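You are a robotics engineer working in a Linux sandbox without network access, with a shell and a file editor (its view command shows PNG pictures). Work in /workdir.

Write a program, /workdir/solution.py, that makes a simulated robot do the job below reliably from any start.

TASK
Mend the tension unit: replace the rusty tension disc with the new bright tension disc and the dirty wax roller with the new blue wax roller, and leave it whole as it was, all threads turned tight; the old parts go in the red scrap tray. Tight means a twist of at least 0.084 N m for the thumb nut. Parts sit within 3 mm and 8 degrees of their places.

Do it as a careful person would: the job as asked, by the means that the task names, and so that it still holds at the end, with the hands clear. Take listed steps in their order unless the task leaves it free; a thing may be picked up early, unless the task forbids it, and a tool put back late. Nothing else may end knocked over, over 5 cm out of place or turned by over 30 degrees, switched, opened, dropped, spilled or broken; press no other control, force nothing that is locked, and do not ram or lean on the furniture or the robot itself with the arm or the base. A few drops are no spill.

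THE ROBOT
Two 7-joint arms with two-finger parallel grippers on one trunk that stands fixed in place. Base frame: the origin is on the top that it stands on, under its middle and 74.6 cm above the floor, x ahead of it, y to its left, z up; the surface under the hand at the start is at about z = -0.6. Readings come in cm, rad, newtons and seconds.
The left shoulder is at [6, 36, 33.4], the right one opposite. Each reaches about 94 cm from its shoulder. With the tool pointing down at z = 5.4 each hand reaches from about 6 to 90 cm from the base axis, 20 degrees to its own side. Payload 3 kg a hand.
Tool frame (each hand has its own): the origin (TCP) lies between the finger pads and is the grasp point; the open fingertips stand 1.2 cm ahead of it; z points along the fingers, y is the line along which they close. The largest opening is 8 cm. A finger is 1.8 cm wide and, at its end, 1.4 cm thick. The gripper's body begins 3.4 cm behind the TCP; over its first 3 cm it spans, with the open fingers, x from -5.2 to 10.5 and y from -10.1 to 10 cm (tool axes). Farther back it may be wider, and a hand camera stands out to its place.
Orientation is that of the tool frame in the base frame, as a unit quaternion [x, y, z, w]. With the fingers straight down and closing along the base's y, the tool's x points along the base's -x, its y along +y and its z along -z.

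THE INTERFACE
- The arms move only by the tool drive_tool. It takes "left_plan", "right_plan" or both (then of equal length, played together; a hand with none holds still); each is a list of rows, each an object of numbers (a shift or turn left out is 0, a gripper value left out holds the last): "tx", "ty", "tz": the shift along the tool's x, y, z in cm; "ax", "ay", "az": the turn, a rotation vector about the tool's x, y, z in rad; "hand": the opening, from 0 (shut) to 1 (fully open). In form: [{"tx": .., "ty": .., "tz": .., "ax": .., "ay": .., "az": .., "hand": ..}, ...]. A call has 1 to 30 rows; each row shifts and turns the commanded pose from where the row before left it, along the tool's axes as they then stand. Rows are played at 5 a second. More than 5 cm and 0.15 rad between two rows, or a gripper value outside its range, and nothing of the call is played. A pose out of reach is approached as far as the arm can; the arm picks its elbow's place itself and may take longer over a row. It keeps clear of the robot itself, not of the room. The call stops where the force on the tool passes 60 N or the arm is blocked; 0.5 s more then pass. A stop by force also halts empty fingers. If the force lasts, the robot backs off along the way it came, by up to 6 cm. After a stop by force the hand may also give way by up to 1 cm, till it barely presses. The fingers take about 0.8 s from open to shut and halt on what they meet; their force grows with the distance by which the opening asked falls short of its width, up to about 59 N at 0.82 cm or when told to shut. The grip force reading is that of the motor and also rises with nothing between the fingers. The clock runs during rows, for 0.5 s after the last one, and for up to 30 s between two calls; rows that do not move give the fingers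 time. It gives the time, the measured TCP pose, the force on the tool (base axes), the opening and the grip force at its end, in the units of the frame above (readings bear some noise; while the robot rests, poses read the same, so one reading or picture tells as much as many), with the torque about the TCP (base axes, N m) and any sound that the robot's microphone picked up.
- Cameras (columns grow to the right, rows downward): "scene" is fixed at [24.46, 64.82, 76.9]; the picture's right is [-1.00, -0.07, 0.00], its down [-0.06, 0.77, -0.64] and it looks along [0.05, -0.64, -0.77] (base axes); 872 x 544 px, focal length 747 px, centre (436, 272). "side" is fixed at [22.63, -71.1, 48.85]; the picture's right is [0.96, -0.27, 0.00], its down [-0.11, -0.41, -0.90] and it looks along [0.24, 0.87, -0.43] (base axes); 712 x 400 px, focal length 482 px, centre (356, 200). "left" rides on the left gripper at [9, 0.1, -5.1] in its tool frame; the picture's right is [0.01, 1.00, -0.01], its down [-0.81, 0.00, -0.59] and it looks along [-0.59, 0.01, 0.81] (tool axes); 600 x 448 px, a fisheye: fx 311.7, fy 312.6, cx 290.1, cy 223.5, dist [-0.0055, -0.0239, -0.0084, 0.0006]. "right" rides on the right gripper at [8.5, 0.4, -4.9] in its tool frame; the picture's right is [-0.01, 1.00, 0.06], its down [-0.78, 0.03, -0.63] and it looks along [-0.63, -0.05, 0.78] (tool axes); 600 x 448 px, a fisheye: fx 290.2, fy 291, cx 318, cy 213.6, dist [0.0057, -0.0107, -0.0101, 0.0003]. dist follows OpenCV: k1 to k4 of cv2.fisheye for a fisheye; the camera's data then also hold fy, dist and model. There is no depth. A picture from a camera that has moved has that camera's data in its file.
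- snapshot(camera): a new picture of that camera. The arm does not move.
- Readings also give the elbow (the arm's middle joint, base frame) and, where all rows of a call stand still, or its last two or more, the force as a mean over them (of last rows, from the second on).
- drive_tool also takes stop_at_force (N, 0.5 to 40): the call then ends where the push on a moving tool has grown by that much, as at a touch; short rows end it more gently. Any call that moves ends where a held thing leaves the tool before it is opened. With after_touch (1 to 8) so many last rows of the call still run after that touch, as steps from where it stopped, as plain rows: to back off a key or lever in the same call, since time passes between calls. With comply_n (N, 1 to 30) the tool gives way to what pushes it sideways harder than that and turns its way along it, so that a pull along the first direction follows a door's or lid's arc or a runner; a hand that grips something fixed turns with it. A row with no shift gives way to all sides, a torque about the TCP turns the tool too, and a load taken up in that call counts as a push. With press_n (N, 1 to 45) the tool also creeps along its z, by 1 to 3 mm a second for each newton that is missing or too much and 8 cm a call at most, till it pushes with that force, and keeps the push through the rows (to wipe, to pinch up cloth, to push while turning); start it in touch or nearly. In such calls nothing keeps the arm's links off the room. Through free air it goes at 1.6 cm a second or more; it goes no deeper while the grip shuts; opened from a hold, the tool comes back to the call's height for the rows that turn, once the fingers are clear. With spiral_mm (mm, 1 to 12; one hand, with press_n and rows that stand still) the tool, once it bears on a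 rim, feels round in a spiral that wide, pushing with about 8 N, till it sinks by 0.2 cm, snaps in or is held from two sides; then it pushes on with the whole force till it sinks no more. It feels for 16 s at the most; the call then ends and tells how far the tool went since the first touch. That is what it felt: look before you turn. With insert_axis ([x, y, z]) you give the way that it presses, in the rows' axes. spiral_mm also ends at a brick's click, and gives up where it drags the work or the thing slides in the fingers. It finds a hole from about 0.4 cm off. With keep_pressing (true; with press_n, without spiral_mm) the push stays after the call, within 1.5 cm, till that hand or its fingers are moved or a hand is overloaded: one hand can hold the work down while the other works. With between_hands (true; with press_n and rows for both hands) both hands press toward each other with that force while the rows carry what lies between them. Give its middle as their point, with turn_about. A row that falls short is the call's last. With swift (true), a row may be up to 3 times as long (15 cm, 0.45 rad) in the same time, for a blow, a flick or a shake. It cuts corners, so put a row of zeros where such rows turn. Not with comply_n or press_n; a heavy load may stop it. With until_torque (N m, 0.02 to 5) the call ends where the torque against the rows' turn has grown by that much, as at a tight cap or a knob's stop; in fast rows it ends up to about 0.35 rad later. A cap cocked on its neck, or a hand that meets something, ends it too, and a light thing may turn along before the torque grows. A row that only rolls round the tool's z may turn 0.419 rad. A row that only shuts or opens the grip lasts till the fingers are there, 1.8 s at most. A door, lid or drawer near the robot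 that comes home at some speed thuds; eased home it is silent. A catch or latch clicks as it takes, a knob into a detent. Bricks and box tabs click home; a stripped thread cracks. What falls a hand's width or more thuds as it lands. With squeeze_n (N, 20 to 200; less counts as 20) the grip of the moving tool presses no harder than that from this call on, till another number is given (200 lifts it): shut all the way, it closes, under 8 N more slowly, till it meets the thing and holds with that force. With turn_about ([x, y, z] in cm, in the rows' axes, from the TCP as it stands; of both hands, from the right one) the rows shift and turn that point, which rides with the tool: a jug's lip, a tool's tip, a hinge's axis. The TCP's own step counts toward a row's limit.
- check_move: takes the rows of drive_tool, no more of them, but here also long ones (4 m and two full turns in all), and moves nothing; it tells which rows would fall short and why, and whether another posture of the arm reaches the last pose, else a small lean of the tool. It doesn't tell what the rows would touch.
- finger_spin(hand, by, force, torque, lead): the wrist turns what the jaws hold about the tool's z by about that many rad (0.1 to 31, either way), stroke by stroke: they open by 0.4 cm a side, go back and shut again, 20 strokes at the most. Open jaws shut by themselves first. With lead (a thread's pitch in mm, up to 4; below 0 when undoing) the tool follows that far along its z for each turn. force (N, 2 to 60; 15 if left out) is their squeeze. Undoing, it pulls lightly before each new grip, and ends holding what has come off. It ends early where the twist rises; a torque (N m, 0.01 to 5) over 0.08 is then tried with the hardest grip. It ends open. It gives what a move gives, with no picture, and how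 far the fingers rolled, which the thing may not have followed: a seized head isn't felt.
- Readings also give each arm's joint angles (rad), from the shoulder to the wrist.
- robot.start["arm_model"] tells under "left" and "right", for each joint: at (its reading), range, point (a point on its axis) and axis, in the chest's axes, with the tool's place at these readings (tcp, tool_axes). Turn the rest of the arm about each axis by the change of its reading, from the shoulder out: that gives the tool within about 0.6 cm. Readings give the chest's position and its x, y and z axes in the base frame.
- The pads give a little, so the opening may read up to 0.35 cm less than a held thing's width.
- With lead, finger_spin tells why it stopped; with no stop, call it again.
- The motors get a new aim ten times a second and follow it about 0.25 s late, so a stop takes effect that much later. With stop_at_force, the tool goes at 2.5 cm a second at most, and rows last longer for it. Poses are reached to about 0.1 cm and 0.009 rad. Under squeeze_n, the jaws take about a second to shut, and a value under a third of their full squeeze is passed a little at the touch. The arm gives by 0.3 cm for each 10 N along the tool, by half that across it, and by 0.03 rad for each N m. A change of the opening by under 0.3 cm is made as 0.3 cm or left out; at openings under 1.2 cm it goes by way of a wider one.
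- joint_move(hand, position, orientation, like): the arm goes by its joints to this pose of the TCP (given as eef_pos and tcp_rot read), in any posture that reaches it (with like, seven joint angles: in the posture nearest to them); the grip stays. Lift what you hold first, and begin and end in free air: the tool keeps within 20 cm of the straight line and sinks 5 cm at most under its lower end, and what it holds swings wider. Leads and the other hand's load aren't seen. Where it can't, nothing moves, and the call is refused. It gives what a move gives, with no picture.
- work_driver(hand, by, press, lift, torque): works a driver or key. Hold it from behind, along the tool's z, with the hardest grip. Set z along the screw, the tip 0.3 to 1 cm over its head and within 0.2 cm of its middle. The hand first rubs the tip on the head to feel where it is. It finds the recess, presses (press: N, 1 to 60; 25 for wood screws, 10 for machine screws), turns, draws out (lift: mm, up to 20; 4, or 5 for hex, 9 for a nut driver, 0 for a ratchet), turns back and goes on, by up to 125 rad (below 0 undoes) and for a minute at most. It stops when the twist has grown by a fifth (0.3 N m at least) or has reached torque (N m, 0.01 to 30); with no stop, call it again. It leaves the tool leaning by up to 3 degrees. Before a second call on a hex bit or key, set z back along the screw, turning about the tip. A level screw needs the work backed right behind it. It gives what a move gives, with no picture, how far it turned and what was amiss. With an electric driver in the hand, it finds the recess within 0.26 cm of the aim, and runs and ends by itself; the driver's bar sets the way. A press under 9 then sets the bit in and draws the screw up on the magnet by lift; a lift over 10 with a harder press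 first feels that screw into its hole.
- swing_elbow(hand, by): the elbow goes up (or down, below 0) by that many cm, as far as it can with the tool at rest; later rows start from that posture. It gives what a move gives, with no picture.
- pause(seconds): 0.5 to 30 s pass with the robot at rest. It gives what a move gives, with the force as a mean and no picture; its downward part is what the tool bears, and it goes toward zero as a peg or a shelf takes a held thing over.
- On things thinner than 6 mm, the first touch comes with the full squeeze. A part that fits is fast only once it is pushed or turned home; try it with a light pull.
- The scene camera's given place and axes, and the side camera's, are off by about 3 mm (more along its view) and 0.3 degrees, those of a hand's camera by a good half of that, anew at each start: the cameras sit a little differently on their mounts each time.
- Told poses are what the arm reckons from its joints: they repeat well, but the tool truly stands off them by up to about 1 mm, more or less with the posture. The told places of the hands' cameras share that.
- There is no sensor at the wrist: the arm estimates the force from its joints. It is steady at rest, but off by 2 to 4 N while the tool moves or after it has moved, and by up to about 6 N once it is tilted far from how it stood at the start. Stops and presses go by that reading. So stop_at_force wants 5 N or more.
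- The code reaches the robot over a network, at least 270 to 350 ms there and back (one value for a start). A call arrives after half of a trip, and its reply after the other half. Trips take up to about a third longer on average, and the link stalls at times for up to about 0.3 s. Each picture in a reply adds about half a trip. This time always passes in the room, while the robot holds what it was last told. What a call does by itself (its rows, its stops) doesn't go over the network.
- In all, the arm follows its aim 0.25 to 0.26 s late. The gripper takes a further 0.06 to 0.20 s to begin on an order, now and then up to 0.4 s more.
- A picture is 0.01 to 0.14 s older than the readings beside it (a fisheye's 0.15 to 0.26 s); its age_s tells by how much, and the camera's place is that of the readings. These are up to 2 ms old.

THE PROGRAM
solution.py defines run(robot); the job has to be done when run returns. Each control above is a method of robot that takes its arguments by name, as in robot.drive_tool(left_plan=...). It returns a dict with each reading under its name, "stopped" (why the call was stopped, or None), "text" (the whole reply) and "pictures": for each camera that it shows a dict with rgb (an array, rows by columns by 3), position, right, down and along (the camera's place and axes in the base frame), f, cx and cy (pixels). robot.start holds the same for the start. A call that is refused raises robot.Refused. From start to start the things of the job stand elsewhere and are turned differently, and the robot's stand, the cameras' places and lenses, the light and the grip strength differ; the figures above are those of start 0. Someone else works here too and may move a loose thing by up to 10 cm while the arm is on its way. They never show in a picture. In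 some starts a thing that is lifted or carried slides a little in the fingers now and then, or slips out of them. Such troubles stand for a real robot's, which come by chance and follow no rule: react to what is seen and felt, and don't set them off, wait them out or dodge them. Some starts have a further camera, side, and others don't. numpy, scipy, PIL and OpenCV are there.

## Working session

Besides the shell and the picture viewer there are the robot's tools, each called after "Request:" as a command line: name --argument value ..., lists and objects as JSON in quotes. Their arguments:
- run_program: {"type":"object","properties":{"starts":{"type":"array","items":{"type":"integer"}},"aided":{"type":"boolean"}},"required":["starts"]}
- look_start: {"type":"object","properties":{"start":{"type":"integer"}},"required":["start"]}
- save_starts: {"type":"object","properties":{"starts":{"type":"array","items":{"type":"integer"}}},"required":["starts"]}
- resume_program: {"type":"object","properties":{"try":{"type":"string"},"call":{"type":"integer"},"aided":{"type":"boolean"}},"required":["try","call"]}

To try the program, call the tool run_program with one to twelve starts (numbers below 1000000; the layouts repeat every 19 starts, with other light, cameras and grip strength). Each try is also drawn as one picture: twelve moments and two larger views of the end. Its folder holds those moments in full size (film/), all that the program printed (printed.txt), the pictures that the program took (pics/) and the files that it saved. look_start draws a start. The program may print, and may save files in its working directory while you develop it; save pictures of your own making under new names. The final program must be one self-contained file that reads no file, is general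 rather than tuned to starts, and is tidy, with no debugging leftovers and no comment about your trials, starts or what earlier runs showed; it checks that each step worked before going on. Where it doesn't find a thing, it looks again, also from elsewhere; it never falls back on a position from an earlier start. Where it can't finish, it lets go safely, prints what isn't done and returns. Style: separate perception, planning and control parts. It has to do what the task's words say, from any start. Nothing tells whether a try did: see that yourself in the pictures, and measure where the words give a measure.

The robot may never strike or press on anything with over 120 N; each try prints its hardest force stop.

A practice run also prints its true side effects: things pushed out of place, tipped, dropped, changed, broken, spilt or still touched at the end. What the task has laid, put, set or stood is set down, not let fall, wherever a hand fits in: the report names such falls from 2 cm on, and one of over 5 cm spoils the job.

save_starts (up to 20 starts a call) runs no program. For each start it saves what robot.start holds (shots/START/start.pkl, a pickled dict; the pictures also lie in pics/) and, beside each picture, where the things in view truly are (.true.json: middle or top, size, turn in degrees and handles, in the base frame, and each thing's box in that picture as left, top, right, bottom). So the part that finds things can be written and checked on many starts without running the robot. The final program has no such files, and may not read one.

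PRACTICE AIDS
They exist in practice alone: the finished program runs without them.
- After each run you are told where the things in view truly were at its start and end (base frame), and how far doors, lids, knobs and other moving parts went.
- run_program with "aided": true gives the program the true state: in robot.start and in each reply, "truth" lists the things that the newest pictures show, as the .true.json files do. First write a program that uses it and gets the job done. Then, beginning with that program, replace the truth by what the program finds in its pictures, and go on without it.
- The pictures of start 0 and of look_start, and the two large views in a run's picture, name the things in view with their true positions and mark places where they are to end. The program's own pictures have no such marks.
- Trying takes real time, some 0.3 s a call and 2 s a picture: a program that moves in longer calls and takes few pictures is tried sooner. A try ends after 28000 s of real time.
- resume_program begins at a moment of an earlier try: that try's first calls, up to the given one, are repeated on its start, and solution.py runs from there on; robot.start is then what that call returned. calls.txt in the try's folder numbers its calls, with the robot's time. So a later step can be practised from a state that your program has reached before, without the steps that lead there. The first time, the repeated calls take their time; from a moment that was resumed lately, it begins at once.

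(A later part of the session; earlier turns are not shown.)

Request:
run_program --starts '[20]' --aided true

```text
start 20: the program ran to its end; ended at 1307 s after 536 calls; force stops 0; side effects: none; picture: runs/012_start20/film.png
truly, at the start (base frame, cm): bed disc middle [38.3, 23.3, 4.6], turned -91.0 degrees; bright tension disc middle [43.5, 51.9, 1.6], turned 39.0 degrees; tension weight middle [38.3, 23.3, 6.1], turned -91.0 degrees; blue wax roller middle [49.0, 31.4, 0.7], turned -109.0 degrees; thumb nut middle [38.3, 23.3, 8.3], turned -91.0 degrees; retaining cap middle [38.2, 13.6, 6.8], turned -91.0 degrees; rusty tension disc middle [38.3, 23.3, 5.4], turned -91.0 degrees; dirty wax roller middle [38.2, 13.6, 5.0], turned -91.0 degrees; scrap top [40.8, -10.7, 0.4], turned -84.0 degrees; red scrap tray middle [40.8, -10.7, 1.5], turned -84.0 degrees; leaflet middle [67.7, 27.4, 14.2], turned -84.0 degrees
truly, at the end (base frame, cm): bed disc middle [38.3, 23.3, 4.6], turned -99.0 degrees; bright tension disc middle [38.4, 23.3, 5.4], turned -6.0 degrees; tension weight middle [38.4, 23.4, 6.1], turned -91.0 degrees; blue wax roller middle [38.2, 13.6, 5.0], turned 180.0 degrees; thumb nut middle [38.3, 23.3, 8.3], turned 81.0 degrees; retaining cap middle [38.2, 13.6, 7.0], turned -95.0 degrees; rusty tension disc middle [40.5, -7.4, 0.8], turned -93.0 degrees; dirty wax roller middle [41.2, -13.9, 1.1], turned -91.0 degrees; scrap top [40.8, -10.6, 0.4], turned -84.0 degrees
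[301] Trying again: the right hand did not get where it was sent (None).
[327] Trying again: the right hand did not get where it was sent (None).
[353] Trying again: the right hand did not get where it was sent (None).
[379] Trying again: the right hand did not get where it was sent (None).
[405] Trying again: the right hand did not get where it was sent (None).
[431] Trying again: the right hand did not get where it was sent (None).
[457] Trying again: the right hand did not get where it was sent (None).
[483] Trying again: the right hand did not get where it was sent (None).
[509] Trying again: the right hand did not get where it was sent (None).
[535] Trying again: the right hand did not get where it was sent (None).
[535] Stopped, as the right hand did not get where it was sent (None). Not done: press the cap back on.
```

```bash
cd /workdir && wc -l src/*.py | tail -9; cat > dev/log.sh <<'EOF'
# usage: log.sh run [from] [to] [width]
awk -v a=${2:-0} -v b=${3:-9999} '$1+0>=a && $1+0<=b' /workdir/runs/$1/log.txt | sed "s/drive_tool //; s/'[a-z]*_plan': //; s/ {\"[a-z]* joints allow.*//; s/'//g; s/stop_at_force/saf/; s/, / /g; s/tension //g" | cut -c1-${4:-190}
EOF
sh dev/log.sh 012_start20 0 304 | grep -v -e '\. [rl] {[0-9]*} ' -e '> let_go' -e '> lift' -e '> fetch' -e '> lay' -e '= pick' -e '> grasp' -e '\. pause'
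```

```text
   68 src/a_head.py
  122 src/b_view.py
  223 src/c_shape.py
  311 src/d_scene.py
  241 src/e_plan.py
  104 src/f_arm.py
  393 src/g_job.py
 1462 total
  0     0 > map_bench
  0     0  > survey
 11    23  = survey  (V4,V6,V9) 
 11    23  = likely_places bright disc ([43.7  51.97  1.09],[38.75 26.14  3.09],[39.32 17.71  3.09]) TRUE [43.5 51.9 1.6] t0 y39.0 @11
 11    23  = likely_places blue wax roller ([49.05 31.62  0.17]) TRUE [49.0 31.4 0.7] t0 y-109.0 @11
 11    23 > measure_unit
 14    28  = top_part thumb nut P([38.22 23.44  7.75] ax[0. 0. 1.] q0.72 e31) TRUE [38.3 23.3 8.3] t0 y-91.0 @14
 14    28  = top_part retaining cap P([38.09 13.42  6.39] ax[0. 0. 1.] q0.87 e26) TRUE [38.2 13.6 6.8] t0 y-91.0 @14
 28    54  = calibrate_on_stud  ([38.29 23.37  8.64],0.46) 
 29    59  . r {3 squeeze_n: 20} [38.29 23.43 12.22] F [0.9 -0.8 2.4] Tz -0.01 w 0.0 q7 0.106  
 31    63  . r {21 saf: 6.0} [38.32 23.33 10.08] F [2.5 -1.3 2.2] Tz 0.15 w 0.0 q7 0.117 stopped in row 11 (right hand): the force on the tool changed by as much as was asked; the commanded 
 33    66 > remove_nut
 33    66  > reach_for right thumb nut S([38.29 23.37  9.09] yaw1.05 z[0. 0.])
 35    69   . r {2 saf: 10} [38.34 23.4 11.93] F [1.3 -0.3 2.1] Tz 0.19 w 4.0 q7 0.138  
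 36    72   . r {10 saf: 6.0} [38.32 23.4 9.11] F [2.5 0.4 1.9] Tz 0.21 w 4.0 q7 0.145  
 36    72  = reach_for  P([38.29 23.37  8.27] ax[0. 0. 1.] q0.00 e0) TRUE [38.3 23.3 8.3] t0 y-91.0 @36
 37   146  . finger_spin r {by: -25 force: 25 lead: -1.2} [38.33 23.36 9.49] F [1.6 0.8 1.0] Tz 0.18 w 4.25 q7 -3.358  {fingers rolled: -16.424 strokes: 7}
 38   221  . finger_spin r {by: -25 force: 25 lead: -1.2} [38.3 23.33 9.8] F [2.2 0.0 1.4] Tz 0.12 w 4.25 q7 -3.379  {fingers rolled: -15.708 strokes: 6}
 39   253  . finger_spin r {by: -25 force: 25 lead: -1.2} [38.31 23.44 10.44] F [1.1 0.0 0.9] Tz 0.08 w 2.75 q7 -3.388 it has come off its thread and is still held {fingers rolled: -6.283 st
 40   254  . r {3 squeeze_n: 40} [38.3 23.45 10.43] F [1.2 0.0 0.9] Tz 0.09 w 2.73 q7 -3.388  
 42   257   > set_down right
 43   257    = in_hand thumb nut was [-0.08 -0.    0.84] now P([-0.01  0.03  0.78] ax[ 0. -0. -1.] q0.58 e26) TRUE [-0.04  0.06  0.8 ] t1
 47   269    = in_hand thumb nut was [-0.01  0.03  0.78] now P([-0.04  0.04  0.79] ax[ 0.01  0.   -1.  ] q0.56 e24) TRUE [ 0.   -0.03  0.81] t0
 49   277    . r {18 saf: 6.0} [27.35 18.39 1.39] F [1.1 1.0 2.8] Tz 0.22 w 2.73 q7 0.831 stopped in row 16 (right hand): the force on the tool changed by as much as was asked; the commanded
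 52   282 > remove weight
 52   282  > pick weight
 53   282    > reach_for right weight S([38.29 23.37  7.34] yaw1.05 z[0. 0.])
 55   287     . r {6 saf: 10} [38.31 23.4 10.14] F [1.9 0.8 2.1] Tz 0.09 w 4.12 q7 0.182  
 56   290     . r {10 saf: 6.0} [38.31 23.4 7.35] F [1.3 1.1 2.0] Tz 0.24 w 4.12 q7 0.194  
 56   290    = reach_for  P([38.29 23.37  6.14] ax[0. 0. 1.] q0.00 e0) TRUE [38.3 23.3 6.1] t0 y-91.0 @56
 57   292    . r {3 squeeze_n: 30} [38.32 23.38 7.31] F [1.4 0.9 2.0] Tz 0.24 w 2.67 q7 0.194  
 59   296   > set_down right
 60   296    = in_hand weight was [0.03 0.   1.17] now P([-0.01  0.03  1.15] ax[ 0.02 -0.01 -1.  ] q0.65 e33) TRUE [0.08 0.   1.22] t0
 63   300    = in_hand weight was [-0.01  0.03  1.15] now P([0.03 0.04 1.12] ax[ 0.02  0.   -1.  ] q0.61 e30) TRUE [-0.   -0.01  1.16] t1
 65   307    . r {19 saf: 6.0} [27.44 9.44 2.17] F [0.5 0.1 2.1] Tz 0.15 w 2.67 q7 0.782 stopped in row 17 (right hand): the force on the tool changed by as much as was asked; the commanded 
 68   312 > scrap rusty disc
 68   312   > pick rusty disc
 69   312     > reach_for right rusty disc S([38.29 23.37  6.3 ] yaw1.05 z[0. 0.])
 71   317      . r {8 saf: 10} [38.26 23.39 9.13] F [2.9 0.7 2.0] Tz 0.38 w 5.88 q7 0.197  
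 72   320      . r {10 saf: 6.0} [38.3 23.4 6.3] F [0.6 0.2 1.6] Tz 0.14 w 5.88 q7 0.197  
 72   320     = reach_for  P([38.29 23.37  5.42] ax[0. 0. 1.] q0.00 e0) TRUE [38.4 23.4 5.4] t0 y-93.0 @72
 73   322     . r {3 squeeze_n: 30} [38.31 23.42 6.34] F [0.6 0.2 1.7] Tz 0.15 w 4.4 q7 0.197  
 78   332  > set_down right
 79   332   = in_hand rusty disc was [0.05 0.   0.92] now P([0.07 0.03 0.87] ax[-0.    0.01 -1.  ] q0.58 e69) TRUE [ 0.06 -0.    0.89] t26
 82   337   = in_hand rusty disc was [0.07 0.03 0.87] now P([0.08 0.03 0.87] ax[-0.    0.01 -1.  ] q0.64 e79) TRUE [ 0.02 -0.02  0.91] t0
 84   344   . r {18 saf: 6.0} [40.49 -7.33 1.77] F [1.9 -0.1 2.2] Tz 0.1 w 4.4 q7 -0.173 stopped in row 16 (right hand): the force on the tool changed by as much as was asked; the commanded 
 87   349 > install bright disc
 87   349  > thread_on bright disc
 87   349    > pick bright disc
 87   349     > locate bright disc
 87   349      > inspect bright disc [43.7  51.97  1.09]
 91   357       = pose_at bright disc P([43.3  51.76  1.64] ax[ 0.   -0.01  1.  ] q0.72 e82) TRUE [43.5 51.9 1.6] t0 y39.0 @91
 91   357       = pose_at bright disc P([55.57 35.8   1.07] ax[-0.8  -0.14 -0.59] q0.45 e19) TRUE [43.5 51.9 1.6] t0 y39.0 @91
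 91   357       = pose_at bright disc P([36.2  48.2   1.28] ax[0.99 0.02 0.16] q0.32 e21) TRUE [43.5 51.9 1.6] t0 y39.0 @91
 91   357       = pose_at bright disc P([38.63 56.59 -0.46] ax[-0.01 -0.98 -0.21] q0.75 e45) TRUE [43.5 51.9 1.6] t0 y39.0 @91
 94   368       = pose_at bright disc P([43.3  51.76  1.67] ax[0.01 0.   1.  ] q0.74 e90) TRUE [43.5 51.9 1.6] t0 y39.0 @94
 94   368      = inspect  (P([43.3  51.76  1.67] ax[0.01 0.   1.  ] q0.74 e90),(V91,V94)) TRUE [43.5 51.9 1.6] t0 y39.0 @94
 94   368     = locate  (P([43.3  51.76  1.67] ax[0.01 0.   1.  ] q0.74 e90),(V91,V94)) TRUE [43.5 51.9 1.6] t0 y39.0 @94
 95   368      > reach_for left bright disc S([43.31 51.76  2.55] yaw0.52 z[-0.01 -0.  ])
 97   377       . l {16 saf: 10} [43.4 51.8 5.42] F [-0.2 -1.5 0.1] Tz -0.1 w 5.8 q7 0.082  
 99   380       . l {10 saf: 6.0} [43.27 51.75 2.38] F [1.0 -2.1 -0.7] Tz -0.21 w 5.8 q7 0.068  
 99   380      = reach_for  P([43.34 51.75  1.53] ax[0.01 0.   1.  ] q0.73 e90) TRUE [43.5 51.9 1.6] t0 y39.0 @99
100   382      . l {3 squeeze_n: 30} [43.27 51.74 2.39] F [1.1 -2.0 -0.5] Tz -0.21 w 4.35 q7 0.068  
101   384     > set_down left
102   384      = in_hand bright disc was [-0.07  0.    0.86] now P([-0.1  -0.07  0.91] ax[ 0.01  0.   -1.  ] q0.61 e73) TRUE [-0.21  0.04  0.81] t0
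105   390      = in_hand bright disc was [-0.1  -0.07  0.91] now P([-0.14 -0.07  0.94] ax[ 0.01  0.   -1.  ] q0.68 e86) TRUE [-0.21 -0.01  0.79] t0
107   397      . l {19 saf: 6.0} [48.26 14.49 1.19] F [1.8 -0.1 2.3] Tz -0.16 w 4.35 q7 0.222 stopped in row 18 (left hand): the force on the tool changed by as much as was asked; the comman
110   403    > pick bright disc
110   403     > locate bright disc
110   403      > inspect bright disc [48.36 14.37  0.25]
114   414       = pose_at bright disc P([48.54 14.44  0.64] ax[-0.    0.01  1.  ] q0.75 e85) TRUE [48.5 14.4 0.4] t0 y-20.0 @114
114   414       = pose_at bright disc P([39.17 22.54  5.88] ax[ 0.01 -0.03  1.  ] q0.46 e47) TRUE [48.5 14.4 0.4] t0 y-20.0 @114
114   414       = pose_at bright disc P([38.78 -2.39 -0.45] ax[ 0.09 -0.83  0.55] q0.67 e39) TRUE [48.5 14.4 0.4] t0 y-20.0 @114
114   414       = pose_at bright disc P([44.08 -2.33  0.45] ax[ 0.2  -0.52  0.83] q0.03 e2) TRUE [48.5 14.4 0.4] t0 y-20.0 @114
117   425       = pose_at bright disc P([48.52 14.44  0.51] ax[ 0.02 -0.01  1.  ] q0.72 e87) TRUE [48.5 14.4 0.4] t0 y-20.0 @117
117   425      = inspect  (P([48.52 14.44  0.51] ax[ 0.02 -0.01  1.  ] q0.72 e87),(V114,V117)) TRUE [48.5 14.4 0.4] t0 y-20.0 @117
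117   425     = locate  (P([48.52 14.44  0.51] ax[ 0.02 -0.01  1.  ] q0.72 e87),(V114,V117)) TRUE [48.5 14.4 0.4] t0 y-20.0 @117
118   425      > reach_for right bright disc S([48.53 14.44  1.39] yaw0.79 z[-0.02  0.01])
120   435       . r {18 saf: 10} [48.58 14.34 4.06] F [1.6 0.4 1.9] Tz 0.25 w 5.8 q7 0.246  
122   438       . r {10 saf: 6.0} [48.44 14.42 1.31] F [1.7 -0.3 2.8] Tz 0.23 w 5.8 q7 0.255  
122   438      = reach_for  P([48.49 14.46  0.45] ax[-0.01 -0.02  1.  ] q0.73 e90) TRUE [48.5 14.4 0.4] t0 y-20.0 @122
123   440      . r {3 squeeze_n: 30} [48.45 14.41 1.34] F [1.6 -0.4 2.8] Tz 0.23 w 4.4 q7 0.255  
125   443   = in_hand bright disc was [-0.07  0.    0.89] now P([0.07 0.04 0.78] ax[ 0.01  0.02 -1.  ] q0.57 e67) TRUE [ 0.01 -0.04  0.88] t0
129   451   = in_hand bright disc was [0.07 0.04 0.78] now P([0.1  0.03 0.76] ax[ 0.01  0.02 -1.  ] q0.57 e67) TRUE [-0.01 -0.08  0.92] t0
131   458   . r {6 saf: 6.0} [38.42 23.44 9.75] F [1.4 0.0 1.3] Tz 0.15 w 4.4 q7 0.201  
132   460   . r {16 saf: 6.0} [38.44 23.47 9.06] F [1.1 0.0 2.6] Tz 0.16 w 4.4 q7 0.202 stopped in row 5 (right hand): the force on the tool changed by as much as was asked; the commanded po
133   462  = thread_on  2.88 TRUE [38.5 23.5 8.1] t1 y-5.0 @133
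134   468  . r {5 press_n: 8 spiral_mm: 2} [38.38 23.31 6.29] F [1.0 0.2 3.5] Tz 0.24 w 4.38 q7 0.211 stopped in row 5 (right hand): it sank and bears again or is held from two sides; the co
137   473  > sits bright disc
138   473  = sits  True TRUE [38.4 23.3 5.4] t0 y-6.0 @138
138   473 > install weight
138   473  > thread_on weight
138   473    > pick weight
138   473     > locate weight
138   473      > inspect weight [27.33  9.36  1.02]
141   476       = pose_at weight P([27.41  9.38  0.48] ax[-0.03 -0.01  1.  ] q0.87 e40) TRUE [27.4 9.3 1.0] t0 y-121.0 @141
141   476       = pose_at weight P([40.7  -6.85  1.32] ax[-0.86  0.17  0.48] q0.30 e14) TRUE [27.4 9.3 1.0] t0 y-121.0 @141
141   476       = pose_at weight P([38.41 15.41  4.19] ax[ 0.23 -0.42  0.88] q0.00 e0) TRUE [27.4 9.3 1.0] t0 y-121.0 @141
144   481       = pose_at weight P([27.37  9.37  0.87] ax[-0.01 -0.01  1.  ] q0.78 e39) TRUE [27.4 9.3 1.0] t0 y-121.0 @144
144   481      = inspect  (P([27.37  9.37  0.87] ax[-0.01 -0.01  1.  ] q0.78 e39),(V141,V144)) TRUE [27.4 9.3 1.0] t0 y-121.0 @144
144   481     = locate  (P([27.37  9.37  0.87] ax[-0.01 -0.01  1.  ] q0.78 e39),(V141,V144)) TRUE [27.4 9.3 1.0] t0 y-121.0 @144
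145   481      > reach_for right weight S([27.35  9.35  2.07] yaw0.52 z[0.01 0.01])
147   488       . r {16 saf: 10} [27.35 9.28 4.94] F [2.1 0.7 1.5] Tz 0.25 w 4.17 q7 0.862  
149   492       . r {10 saf: 6.0} [27.29 9.38 2.22] F [1.9 0.5 1.7] Tz 0.2 w 4.17 q7 0.887  
149   492      = reach_for  P([27.37  9.36  0.93] ax[-0.03 -0.03  1.  ] q0.73 e37) TRUE [27.4 9.3 1.0] t0 y-121.0 @149
150   494      . r {3 squeeze_n: 30} [27.29 9.38 2.21] F [2.0 0.1 1.7] Tz 0.18 w 2.67 q7 0.887  
152   496   = in_hand weight was [-0.04  0.    1.28] now P([0.04 0.04 1.17] ax[ 0.01 -0.   -1.  ] q0.61 e31) TRUE [ 0.04 -0.01  1.24] t0
156   501   = in_hand weight was [0.04 0.04 1.17] now P([-0.    0.03  1.19] ax[ 0.01  0.   -1.  ] q0.65 e33) TRUE [ 0.09 -0.02  1.24] t1
158   506   . r {7 saf: 6.0} [38.4 23.37 10.6] F [2.6 -0.7 0.2] Tz 0.22 w 2.67 q7 0.223  
159   510   . r {15 saf: 6.0} [38.35 23.4 7.37] F [1.3 0.0 2.5] Tz 0.19 w 2.67 q7 0.232 stopped in row 15 (right hand): the force on the tool changed by as much as was asked; the commanded p
160   511  = thread_on  0.04 TRUE [38.4 23.4 6.1] t1 y-91.0 @160
162   514  > sits weight
163   514  = sits  True TRUE [38.4 23.4 6.1] t0 y-91.0 @163
163   514 > install_nut
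163   514  > thread_on thumb nut
163   514    > pick thumb nut
163   514     > locate thumb nut
163   514      > inspect thumb nut [27.37 18.44  0.6 ]
166   519       = pose_at thumb nut P([27.39 18.41  0.92] ax[ 0.01 -0.04  1.  ] q0.88 e41) TRUE [27.4 18.4 0.5] t0 y57.0 @166
166   519       = pose_at thumb nut P([14.75 26.28  1.09] ax[-0.03  0.93  0.37] q0.46 e12) TRUE [27.4 18.4 0.5] t0 y57.0 @166
166   519       = pose_at thumb nut P([33.53 22.12  4.65] ax[0.92 0.01 0.39] q0.50 e13) TRUE [27.4 18.4 0.5] t0 y57.0 @166
166   519       = pose_at thumb nut P([35.01 18.02  0.47] ax[ 0.98 -0.06  0.19] q0.42 e10) TRUE [27.4 18.4 0.5] t0 y57.0 @166
169   526       = pose_at thumb nut P([27.39 18.42  0.52] ax[ 0.01 -0.    1.  ] q0.83 e41) TRUE [27.4 18.4 0.5] t0 y57.0 @169
169   526      = inspect  (P([27.39 18.42  0.52] ax[ 0.01 -0.    1.  ] q0.83 e41),(V166,V169)) TRUE [27.4 18.4 0.5] t0 y57.0 @169
169   526     = locate  (P([27.39 18.42  0.52] ax[ 0.01 -0.    1.  ] q0.83 e41),(V166,V169)) TRUE [27.4 18.4 0.5] t0 y57.0 @169
170   526      > reach_for right thumb nut S([27.4  18.42  1.35] yaw0.52 z[-0.01  0.  ])
172   534       . r {18 saf: 10} [27.47 18.45 4.15] F [0.1 -0.9 1.1] Tz 0.26 w 4.17 q7 0.867  
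174   538       . r {10 saf: 6.0} [27.34 18.46 1.39] F [2.4 -0.3 2.5] Tz 0.15 w 4.17 q7 0.885  
174   538      = reach_for  P([27.4  18.41  0.56] ax[-0.01  0.    1.  ] q0.78 e38) TRUE [27.4 18.4 0.5] t0 y57.0 @174
175   540      . r {3 squeeze_n: 40} [27.34 18.46 1.4] F [2.4 -0.2 2.5] Tz 0.14 w 2.73 q7 0.885  
177   542   = in_hand thumb nut was [-0.03 -0.    0.84] now P([0.01 0.04 0.81] ax[ 0.02  0.01 -1.  ] q0.60 e27) TRUE [-0.06 -0.04  0.87] t0
181   547   = in_hand thumb nut was [0.01 0.04 0.81] now P([-0.02  0.05  0.85] ax[ 0.02  0.02 -1.  ] q0.53 e22) TRUE [ 0.04 -0.07  0.85] t1
183   553   . r {6 saf: 6.0} [38.31 23.37 9.89] F [0.6 0.5 1.0] Tz 0.11 w 2.67 q7 0.206 stopped in row 6 (right hand): the force on the tool changed by as much as was asked; the commanded po
185   556   . r {5 saf: 6.0} [38.31 23.38 9.88] F [1.2 1.0 1.2] Tz 0.11 w 2.67 q7 0.201 stopped in row 3 (right hand): the force on the tool changed by as much as was asked; the commanded po
186   557  = thread_on  0.77 TRUE [38.3 23.3 9.0] t0 y73.0 @186
187   621  . finger_spin r {by: 25 force: 20 lead: 1.2 torque: 0.35} [38.34 23.35 9.47] F [2.2 0.1 2.0] Tz 0.18 w 4.2 q7 2.047  {fingers rolled: 17.802 strokes: 7}
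188   684  . finger_spin r {by: 25 force: 20 lead: 1.2 torque: 0.35} [38.32 23.28 9.05] F [0.9 1.4 1.7] Tz 0.14 w 4.2 q7 2.061  {fingers rolled: 15.708 strokes: 6}
189   720  . finger_spin r {by: 25 force: 20 lead: 1.2 torque: 0.35} [38.31 23.37 9.0] F [1.8 -1.3 1.2] Tz 0.09 w 4.2 q7 -0.346 the twist at the wrist rose to the torque asked for {fingers r
191   723  > sits thumb nut
192   723  = sits  True TRUE [38.3 23.3 8.3] t0 y81.0 @192
192   723 > remove retaining cap
192   723  > pick retaining cap
193   723    > reach_for right retaining cap S([38.14 13.59  7.59] yaw1.05 z[0. 0.])
195   728     . r {6 saf: 10} [38.1 13.62 10.39] F [3.1 0.2 1.9] Tz 0.3 w 4.3 q7 0.11  
196   731     . r {10 saf: 6.0} [38.22 13.57 7.54] F [1.3 0.5 2.0] Tz 0.22 w 4.3 q7 0.129  
196   731    = reach_for  P([38.14 13.59  6.86] ax[0. 0. 1.] q0.00 e0) TRUE [38.2 13.6 6.8] t0 y-91.0 @196
197   733    . r {3 squeeze_n: 55} [38.17 13.6 7.56] F [0.6 1.7 1.8] Tz 0.29 w 2.85 q7 0.136  
199   737   > set_down right
200   737    = in_hand retaining cap was [0.02 0.   0.7 ] now P([-0.    0.04  0.65] ax[-0.03  0.01 -1.  ] q0.77 e28) TRUE [ 0.01 -0.07  0.69] t0
203   740    = in_hand retaining cap was [-0.    0.04  0.65] now P([0.02 0.04 0.64] ax[-0.02  0.02 -1.  ] q0.66 e23) TRUE [ 0.08 -0.02  0.68] t2
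205   747    . r {18 saf: 6.0} [27.27 13.63 1.34] F [1.9 0.7 0.8] Tz 0.07 w 2.85 q7 0.611 stopped in row 16 (right hand): the force on the tool changed by as much as was asked; the commanded
208   752 > scrap dirty wax roller
208   752   > pick dirty wax roller
209   752     > reach_for right dirty wax roller S([38.14 13.59  5.68] yaw1.05 z[0. 0.])
211   758      . r {9 saf: 10} [38.19 13.63 8.48] F [1.8 1.3 1.2] Tz 0.2 w 5.65 q7 0.134  
212   760      . r {10 saf: 6.0} [38.14 13.56 5.74] F [1.7 0.8 2.3] Tz 0.2 w 5.65 q7 0.161  
212   760     = reach_for  P([38.14 13.59  5.02] ax[0. 0. 1.] q0.00 e0) TRUE [38.2 13.6 5.0] t0 y-91.0 @212
213   762     . r {3 squeeze_n: 30} [38.14 13.56 5.75] F [1.8 0.8 2.4] Tz 0.21 w 4.17 q7 0.161  
218   771  > set_down right
219   771   = in_hand dirty wax roller was [-0.03  0.    0.73] now P([-0.05  0.04  0.67] ax[-0.01 -0.   -1.  ] q0.72 e55) TRUE [-0.07 -0.01  0.71] t26
222   776   = in_hand dirty wax roller was [-0.05  0.04  0.67] now P([-0.04  0.04  0.67] ax[-0.01 -0.   -1.  ] q0.69 e52) TRUE [-0.08 -0.02  0.77] t0
224   783   . r {18 saf: 6.0} [41.21 -13.91 1.88] F [1.9 0.2 2.7] Tz 0.16 w 4.17 q7 -0.304 stopped in row 16 (right hand): the force on the tool changed by as much as was asked; the commande
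227   788 > install blue wax roller
227   788  > thread_on blue wax roller
227   788    > pick blue wax roller
227   788     > locate blue wax roller
227   788      > inspect blue wax roller [49.05 31.62  0.17]
231   796       = pose_at blue wax roller P([48.77 31.27  0.53] ax[0.02 0.   1.  ] q0.83 e51) TRUE [49.0 31.4 0.7] t0 y-109.0 @231
234   800       = pose_at blue wax roller P([48.78 31.29  0.61] ax[ 0.03 -0.    1.  ] q0.79 e53) TRUE [49.0 31.4 0.7] t0 y-109.0 @234
234   800      = inspect  (P([48.78 31.29  0.61] ax[ 0.03 -0.    1.  ] q0.79 e53),(V231,V234)) TRUE [49.0 31.4 0.7] t0 y-109.0 @234
234   800     = locate  (P([48.78 31.29  0.61] ax[ 0.03 -0.    1.  ] q0.79 e53),(V231,V234)) TRUE [49.0 31.4 0.7] t0 y-109.0 @234
235   800      > reach_for left blue wax roller S([48.8  31.29  1.28] yaw-0.26 z[-0.03  0.  ])
237   807       . l {18 saf: 10} [48.87 31.24 3.99] F [1.2 -1.9 0.9] Tz -0.15 w 5.6 q7 -0.059  
239   811       . l {10 saf: 6.0} [48.78 31.29 1.2] F [0.4 -1.1 1.2] Tz -0.09 w 5.6 q7 -0.04  
239   811      = reach_for  P([48.84 31.32  0.51] ax[ 0.01 -0.01  1.  ] q0.71 e47) TRUE [49.0 31.4 0.7] t0 y-109.0 @239
240   812      . l {3 squeeze_n: 30} [48.76 31.29 1.2] F [0.8 -1.7 1.0] Tz -0.16 w 4.2 q7 -0.035  
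241   815     > set_down left
242   815      = in_hand blue wax roller was [-0.09  0.    0.68] now P([-0.11 -0.07  0.69] ax[ 0.02 -0.01 -1.  ] q0.73 e56) TRUE [-0.11  0.01  0.52] t0
245   819      = in_hand blue wax roller was [-0.11 -0.07  0.69] now P([-0.1  -0.07  0.69] ax[ 0.02 -0.01 -1.  ] q0.70 e54) TRUE [-0.1  -0.05  0.47] t1
247   826      . l {19 saf: 6.0} [48.16 11.68 1.22] F [0.9 -2.0 0.4] Tz -0.17 w 4.2 q7 0.227 stopped in row 18 (left hand): the force on the tool changed by as much as was asked; the command
250   831    > pick blue wax roller
250   831     > locate blue wax roller
250   831      > inspect blue wax roller [48.19 11.57  0.53]
254   843       = pose_at blue wax roller P([48.19 11.59  0.79] ax[ 0.   -0.02  1.  ] q0.83 e49) TRUE [48.3 11.6 0.7] t0 y-125.0 @254
257   847       = pose_at blue wax roller P([48.22 11.63  0.67] ax[-0.   -0.01  1.  ] q0.74 e50) TRUE [48.3 11.6 0.7] t0 y-125.0 @257
257   847      = inspect  (P([48.22 11.63  0.67] ax[-0.   -0.01  1.  ] q0.74 e50),(V254,V257)) TRUE [48.3 11.6 0.7] t0 y-125.0 @257
257   847     = locate  (P([48.22 11.63  0.67] ax[-0.   -0.01  1.  ] q0.74 e50),(V254,V257)) TRUE [48.3 11.6 0.7] t0 y-125.0 @257
258   847      > reach_for right blue wax roller S([48.22 11.63  1.34] yaw2.62 z[0.   0.01])
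260   858       . r {18 saf: 10} [48.24 11.61 4.24] F [2.5 -0.3 2.1] Tz 0.24 w 5.67 q7 -1.356  
262   862       . r {10 saf: 6.0} [48.24 11.6 1.42] F [2.6 0.1 1.8] Tz 0.18 w 5.67 q7 -1.346  
262   862      = reach_for  P([48.2  11.65  0.72] ax[ 0.   -0.01  1.  ] q0.74 e52) TRUE [48.3 11.6 0.7] t0 y-125.0 @262
263   864      . r {3 squeeze_n: 30} [48.25 11.6 1.43] F [2.5 0.0 1.8] Tz 0.18 w 4.17 q7 -1.346  
265   866   = in_hand blue wax roller was [-0.06  0.    0.71] now P([0.04 0.03 0.61] ax[-0.02 -0.   -1.  ] q0.71 e55) TRUE [-0.01  0.07  0.67] t0
269   872   = in_hand blue wax roller was [0.04 0.03 0.61] now P([0.   0.04 0.63] ax[-0.02 -0.   -1.  ] q0.61 e44) TRUE [ 0.02 -0.02  0.71] t1
271   876   . r {6 saf: 6.0} [38.2 13.59 8.16] F [1.6 0.6 1.5] Tz 0.17 w 4.17 q7 -0.337  
272   880   . r {12 saf: 6.0} [38.19 13.61 5.74] F [1.7 0.9 1.2] Tz 0.23 w 4.17 q7 -0.319 stopped in row 12 (right hand): the force on the tool changed by as much as was asked; the commanded
273   881  = thread_on  0.09 TRUE [38.2 13.6 5.0] t0 y180.0 @273
275   884  > sits blue wax roller
276   884  = sits  True TRUE [38.2 13.6 5.0] t0 y180.0 @276
276   884 > install retaining cap
276   884  > thread_on retaining cap
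276   884    > pick retaining cap
276   884     > locate retaining cap
276   884      > inspect retaining cap [27.24 13.66  0.71]
279   889       = pose_at retaining cap P([27.29 13.58  1.15] ax[-0.01 -0.01  1.  ] q0.93 e29) TRUE [27.3 13.6 0.6] t0 y-105.0 @279
279   889       = pose_at retaining cap P([40.08 25.08  2.65] ax[0.39 0.31 0.87] q0.55 e17) TRUE [27.3 13.6 0.6] t0 y-105.0 @279
282   894       = pose_at retaining cap P([27.3  13.65  0.64] ax[0.03 0.02 1.  ] q0.85 e29) TRUE [27.3 13.6 0.6] t0 y-105.0 @282
282   894      = inspect  (P([27.3  13.65  0.64] ax[0.03 0.02 1.  ] q0.85 e29),(V279,V282)) TRUE [27.3 13.6 0.6] t0 y-105.0 @282
282   894     = locate  (P([27.3  13.65  0.64] ax[0.03 0.02 1.  ] q0.85 e29),(V279,V282)) TRUE [27.3 13.6 0.6] t0 y-105.0 @282
283   894      > reach_for right retaining cap S([27.32 13.67  1.37] yaw0.79 z[-0.03 -0.02])
285   901       . r {18 saf: 10} [27.43 13.74 4.15] F [1.6 2.0 1.6] Tz 0.19 w 4.28 q7 0.641  
287   905       . r {10 saf: 6.0} [27.26 13.72 1.36] F [1.5 0.3 2.5] Tz 0.11 w 4.28 q7 0.67  
287   905      = reach_for  P([27.28 13.66  0.67] ax[ 0.03 -0.    1.  ] q0.82 e28) TRUE [27.3 13.6 0.6] t0 y-105.0 @287
288   906      . r {3 squeeze_n: 55} [27.25 13.72 1.36] F [1.6 0.2 2.6] Tz 0.11 w 2.85 q7 0.67  
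290   909   = in_hand retaining cap was [-0.01  0.    0.69] now P([-0.02  0.03  0.68] ax[ 0.02 -0.   -1.  ] q0.72 e26) TRUE [-0.03 -0.02  0.68] t0
294   914   = in_hand retaining cap was [-0.02  0.03  0.68] now P([-0.02  0.04  0.68] ax[ 0.01  0.   -1.  ] q0.76 e27) TRUE [0.06 0.03 0.73] t1
296   919   . r {7 saf: 6.0} [38.16 13.53 8.15] F [2.3 0.6 1.5] Tz 0.19 w 2.85 q7 0.192  
297   921   . r {5 saf: 6.0} [38.16 13.6 7.56] F [3.2 0.8 0.4] Tz 0.19 w 2.85 q7 0.197 stopped in row 5 (right hand): the force on the tool changed by as much as was asked; the commanded pos
298   922  = thread_on  0.03 TRUE [38.2 13.6 6.8] t1 y-91.0 @298
299   924  . r {5 press_n: 35} [38.24 13.71 7.26] F [-6.0 -9.0 29.8] Tz 0.21 w 2.88 q7 0.201  
301   928 PRINT Trying again: the right hand did not get where it was sent (None).
301   928 > install retaining cap
301   928  > thread_on retaining cap
301   928    > pick retaining cap
301   928     > locate retaining cap
301   928      > inspect retaining cap [38.21 13.75  6.58]
304   931       = pose_at retaining cap P([38.18 13.57  7.22] ax[-0.09 -0.01  1.  ] q0.94 e29) TRUE [38.2 13.6 7.0] t0 y-90.0 @304
304   931       = pose_at retaining cap P([37.32 22.69  5.54] ax[ 0.68  0.72 -0.14] q0.40 e12) TRUE [38.2 13.6 7.0] t0 y-90.0 @304
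```

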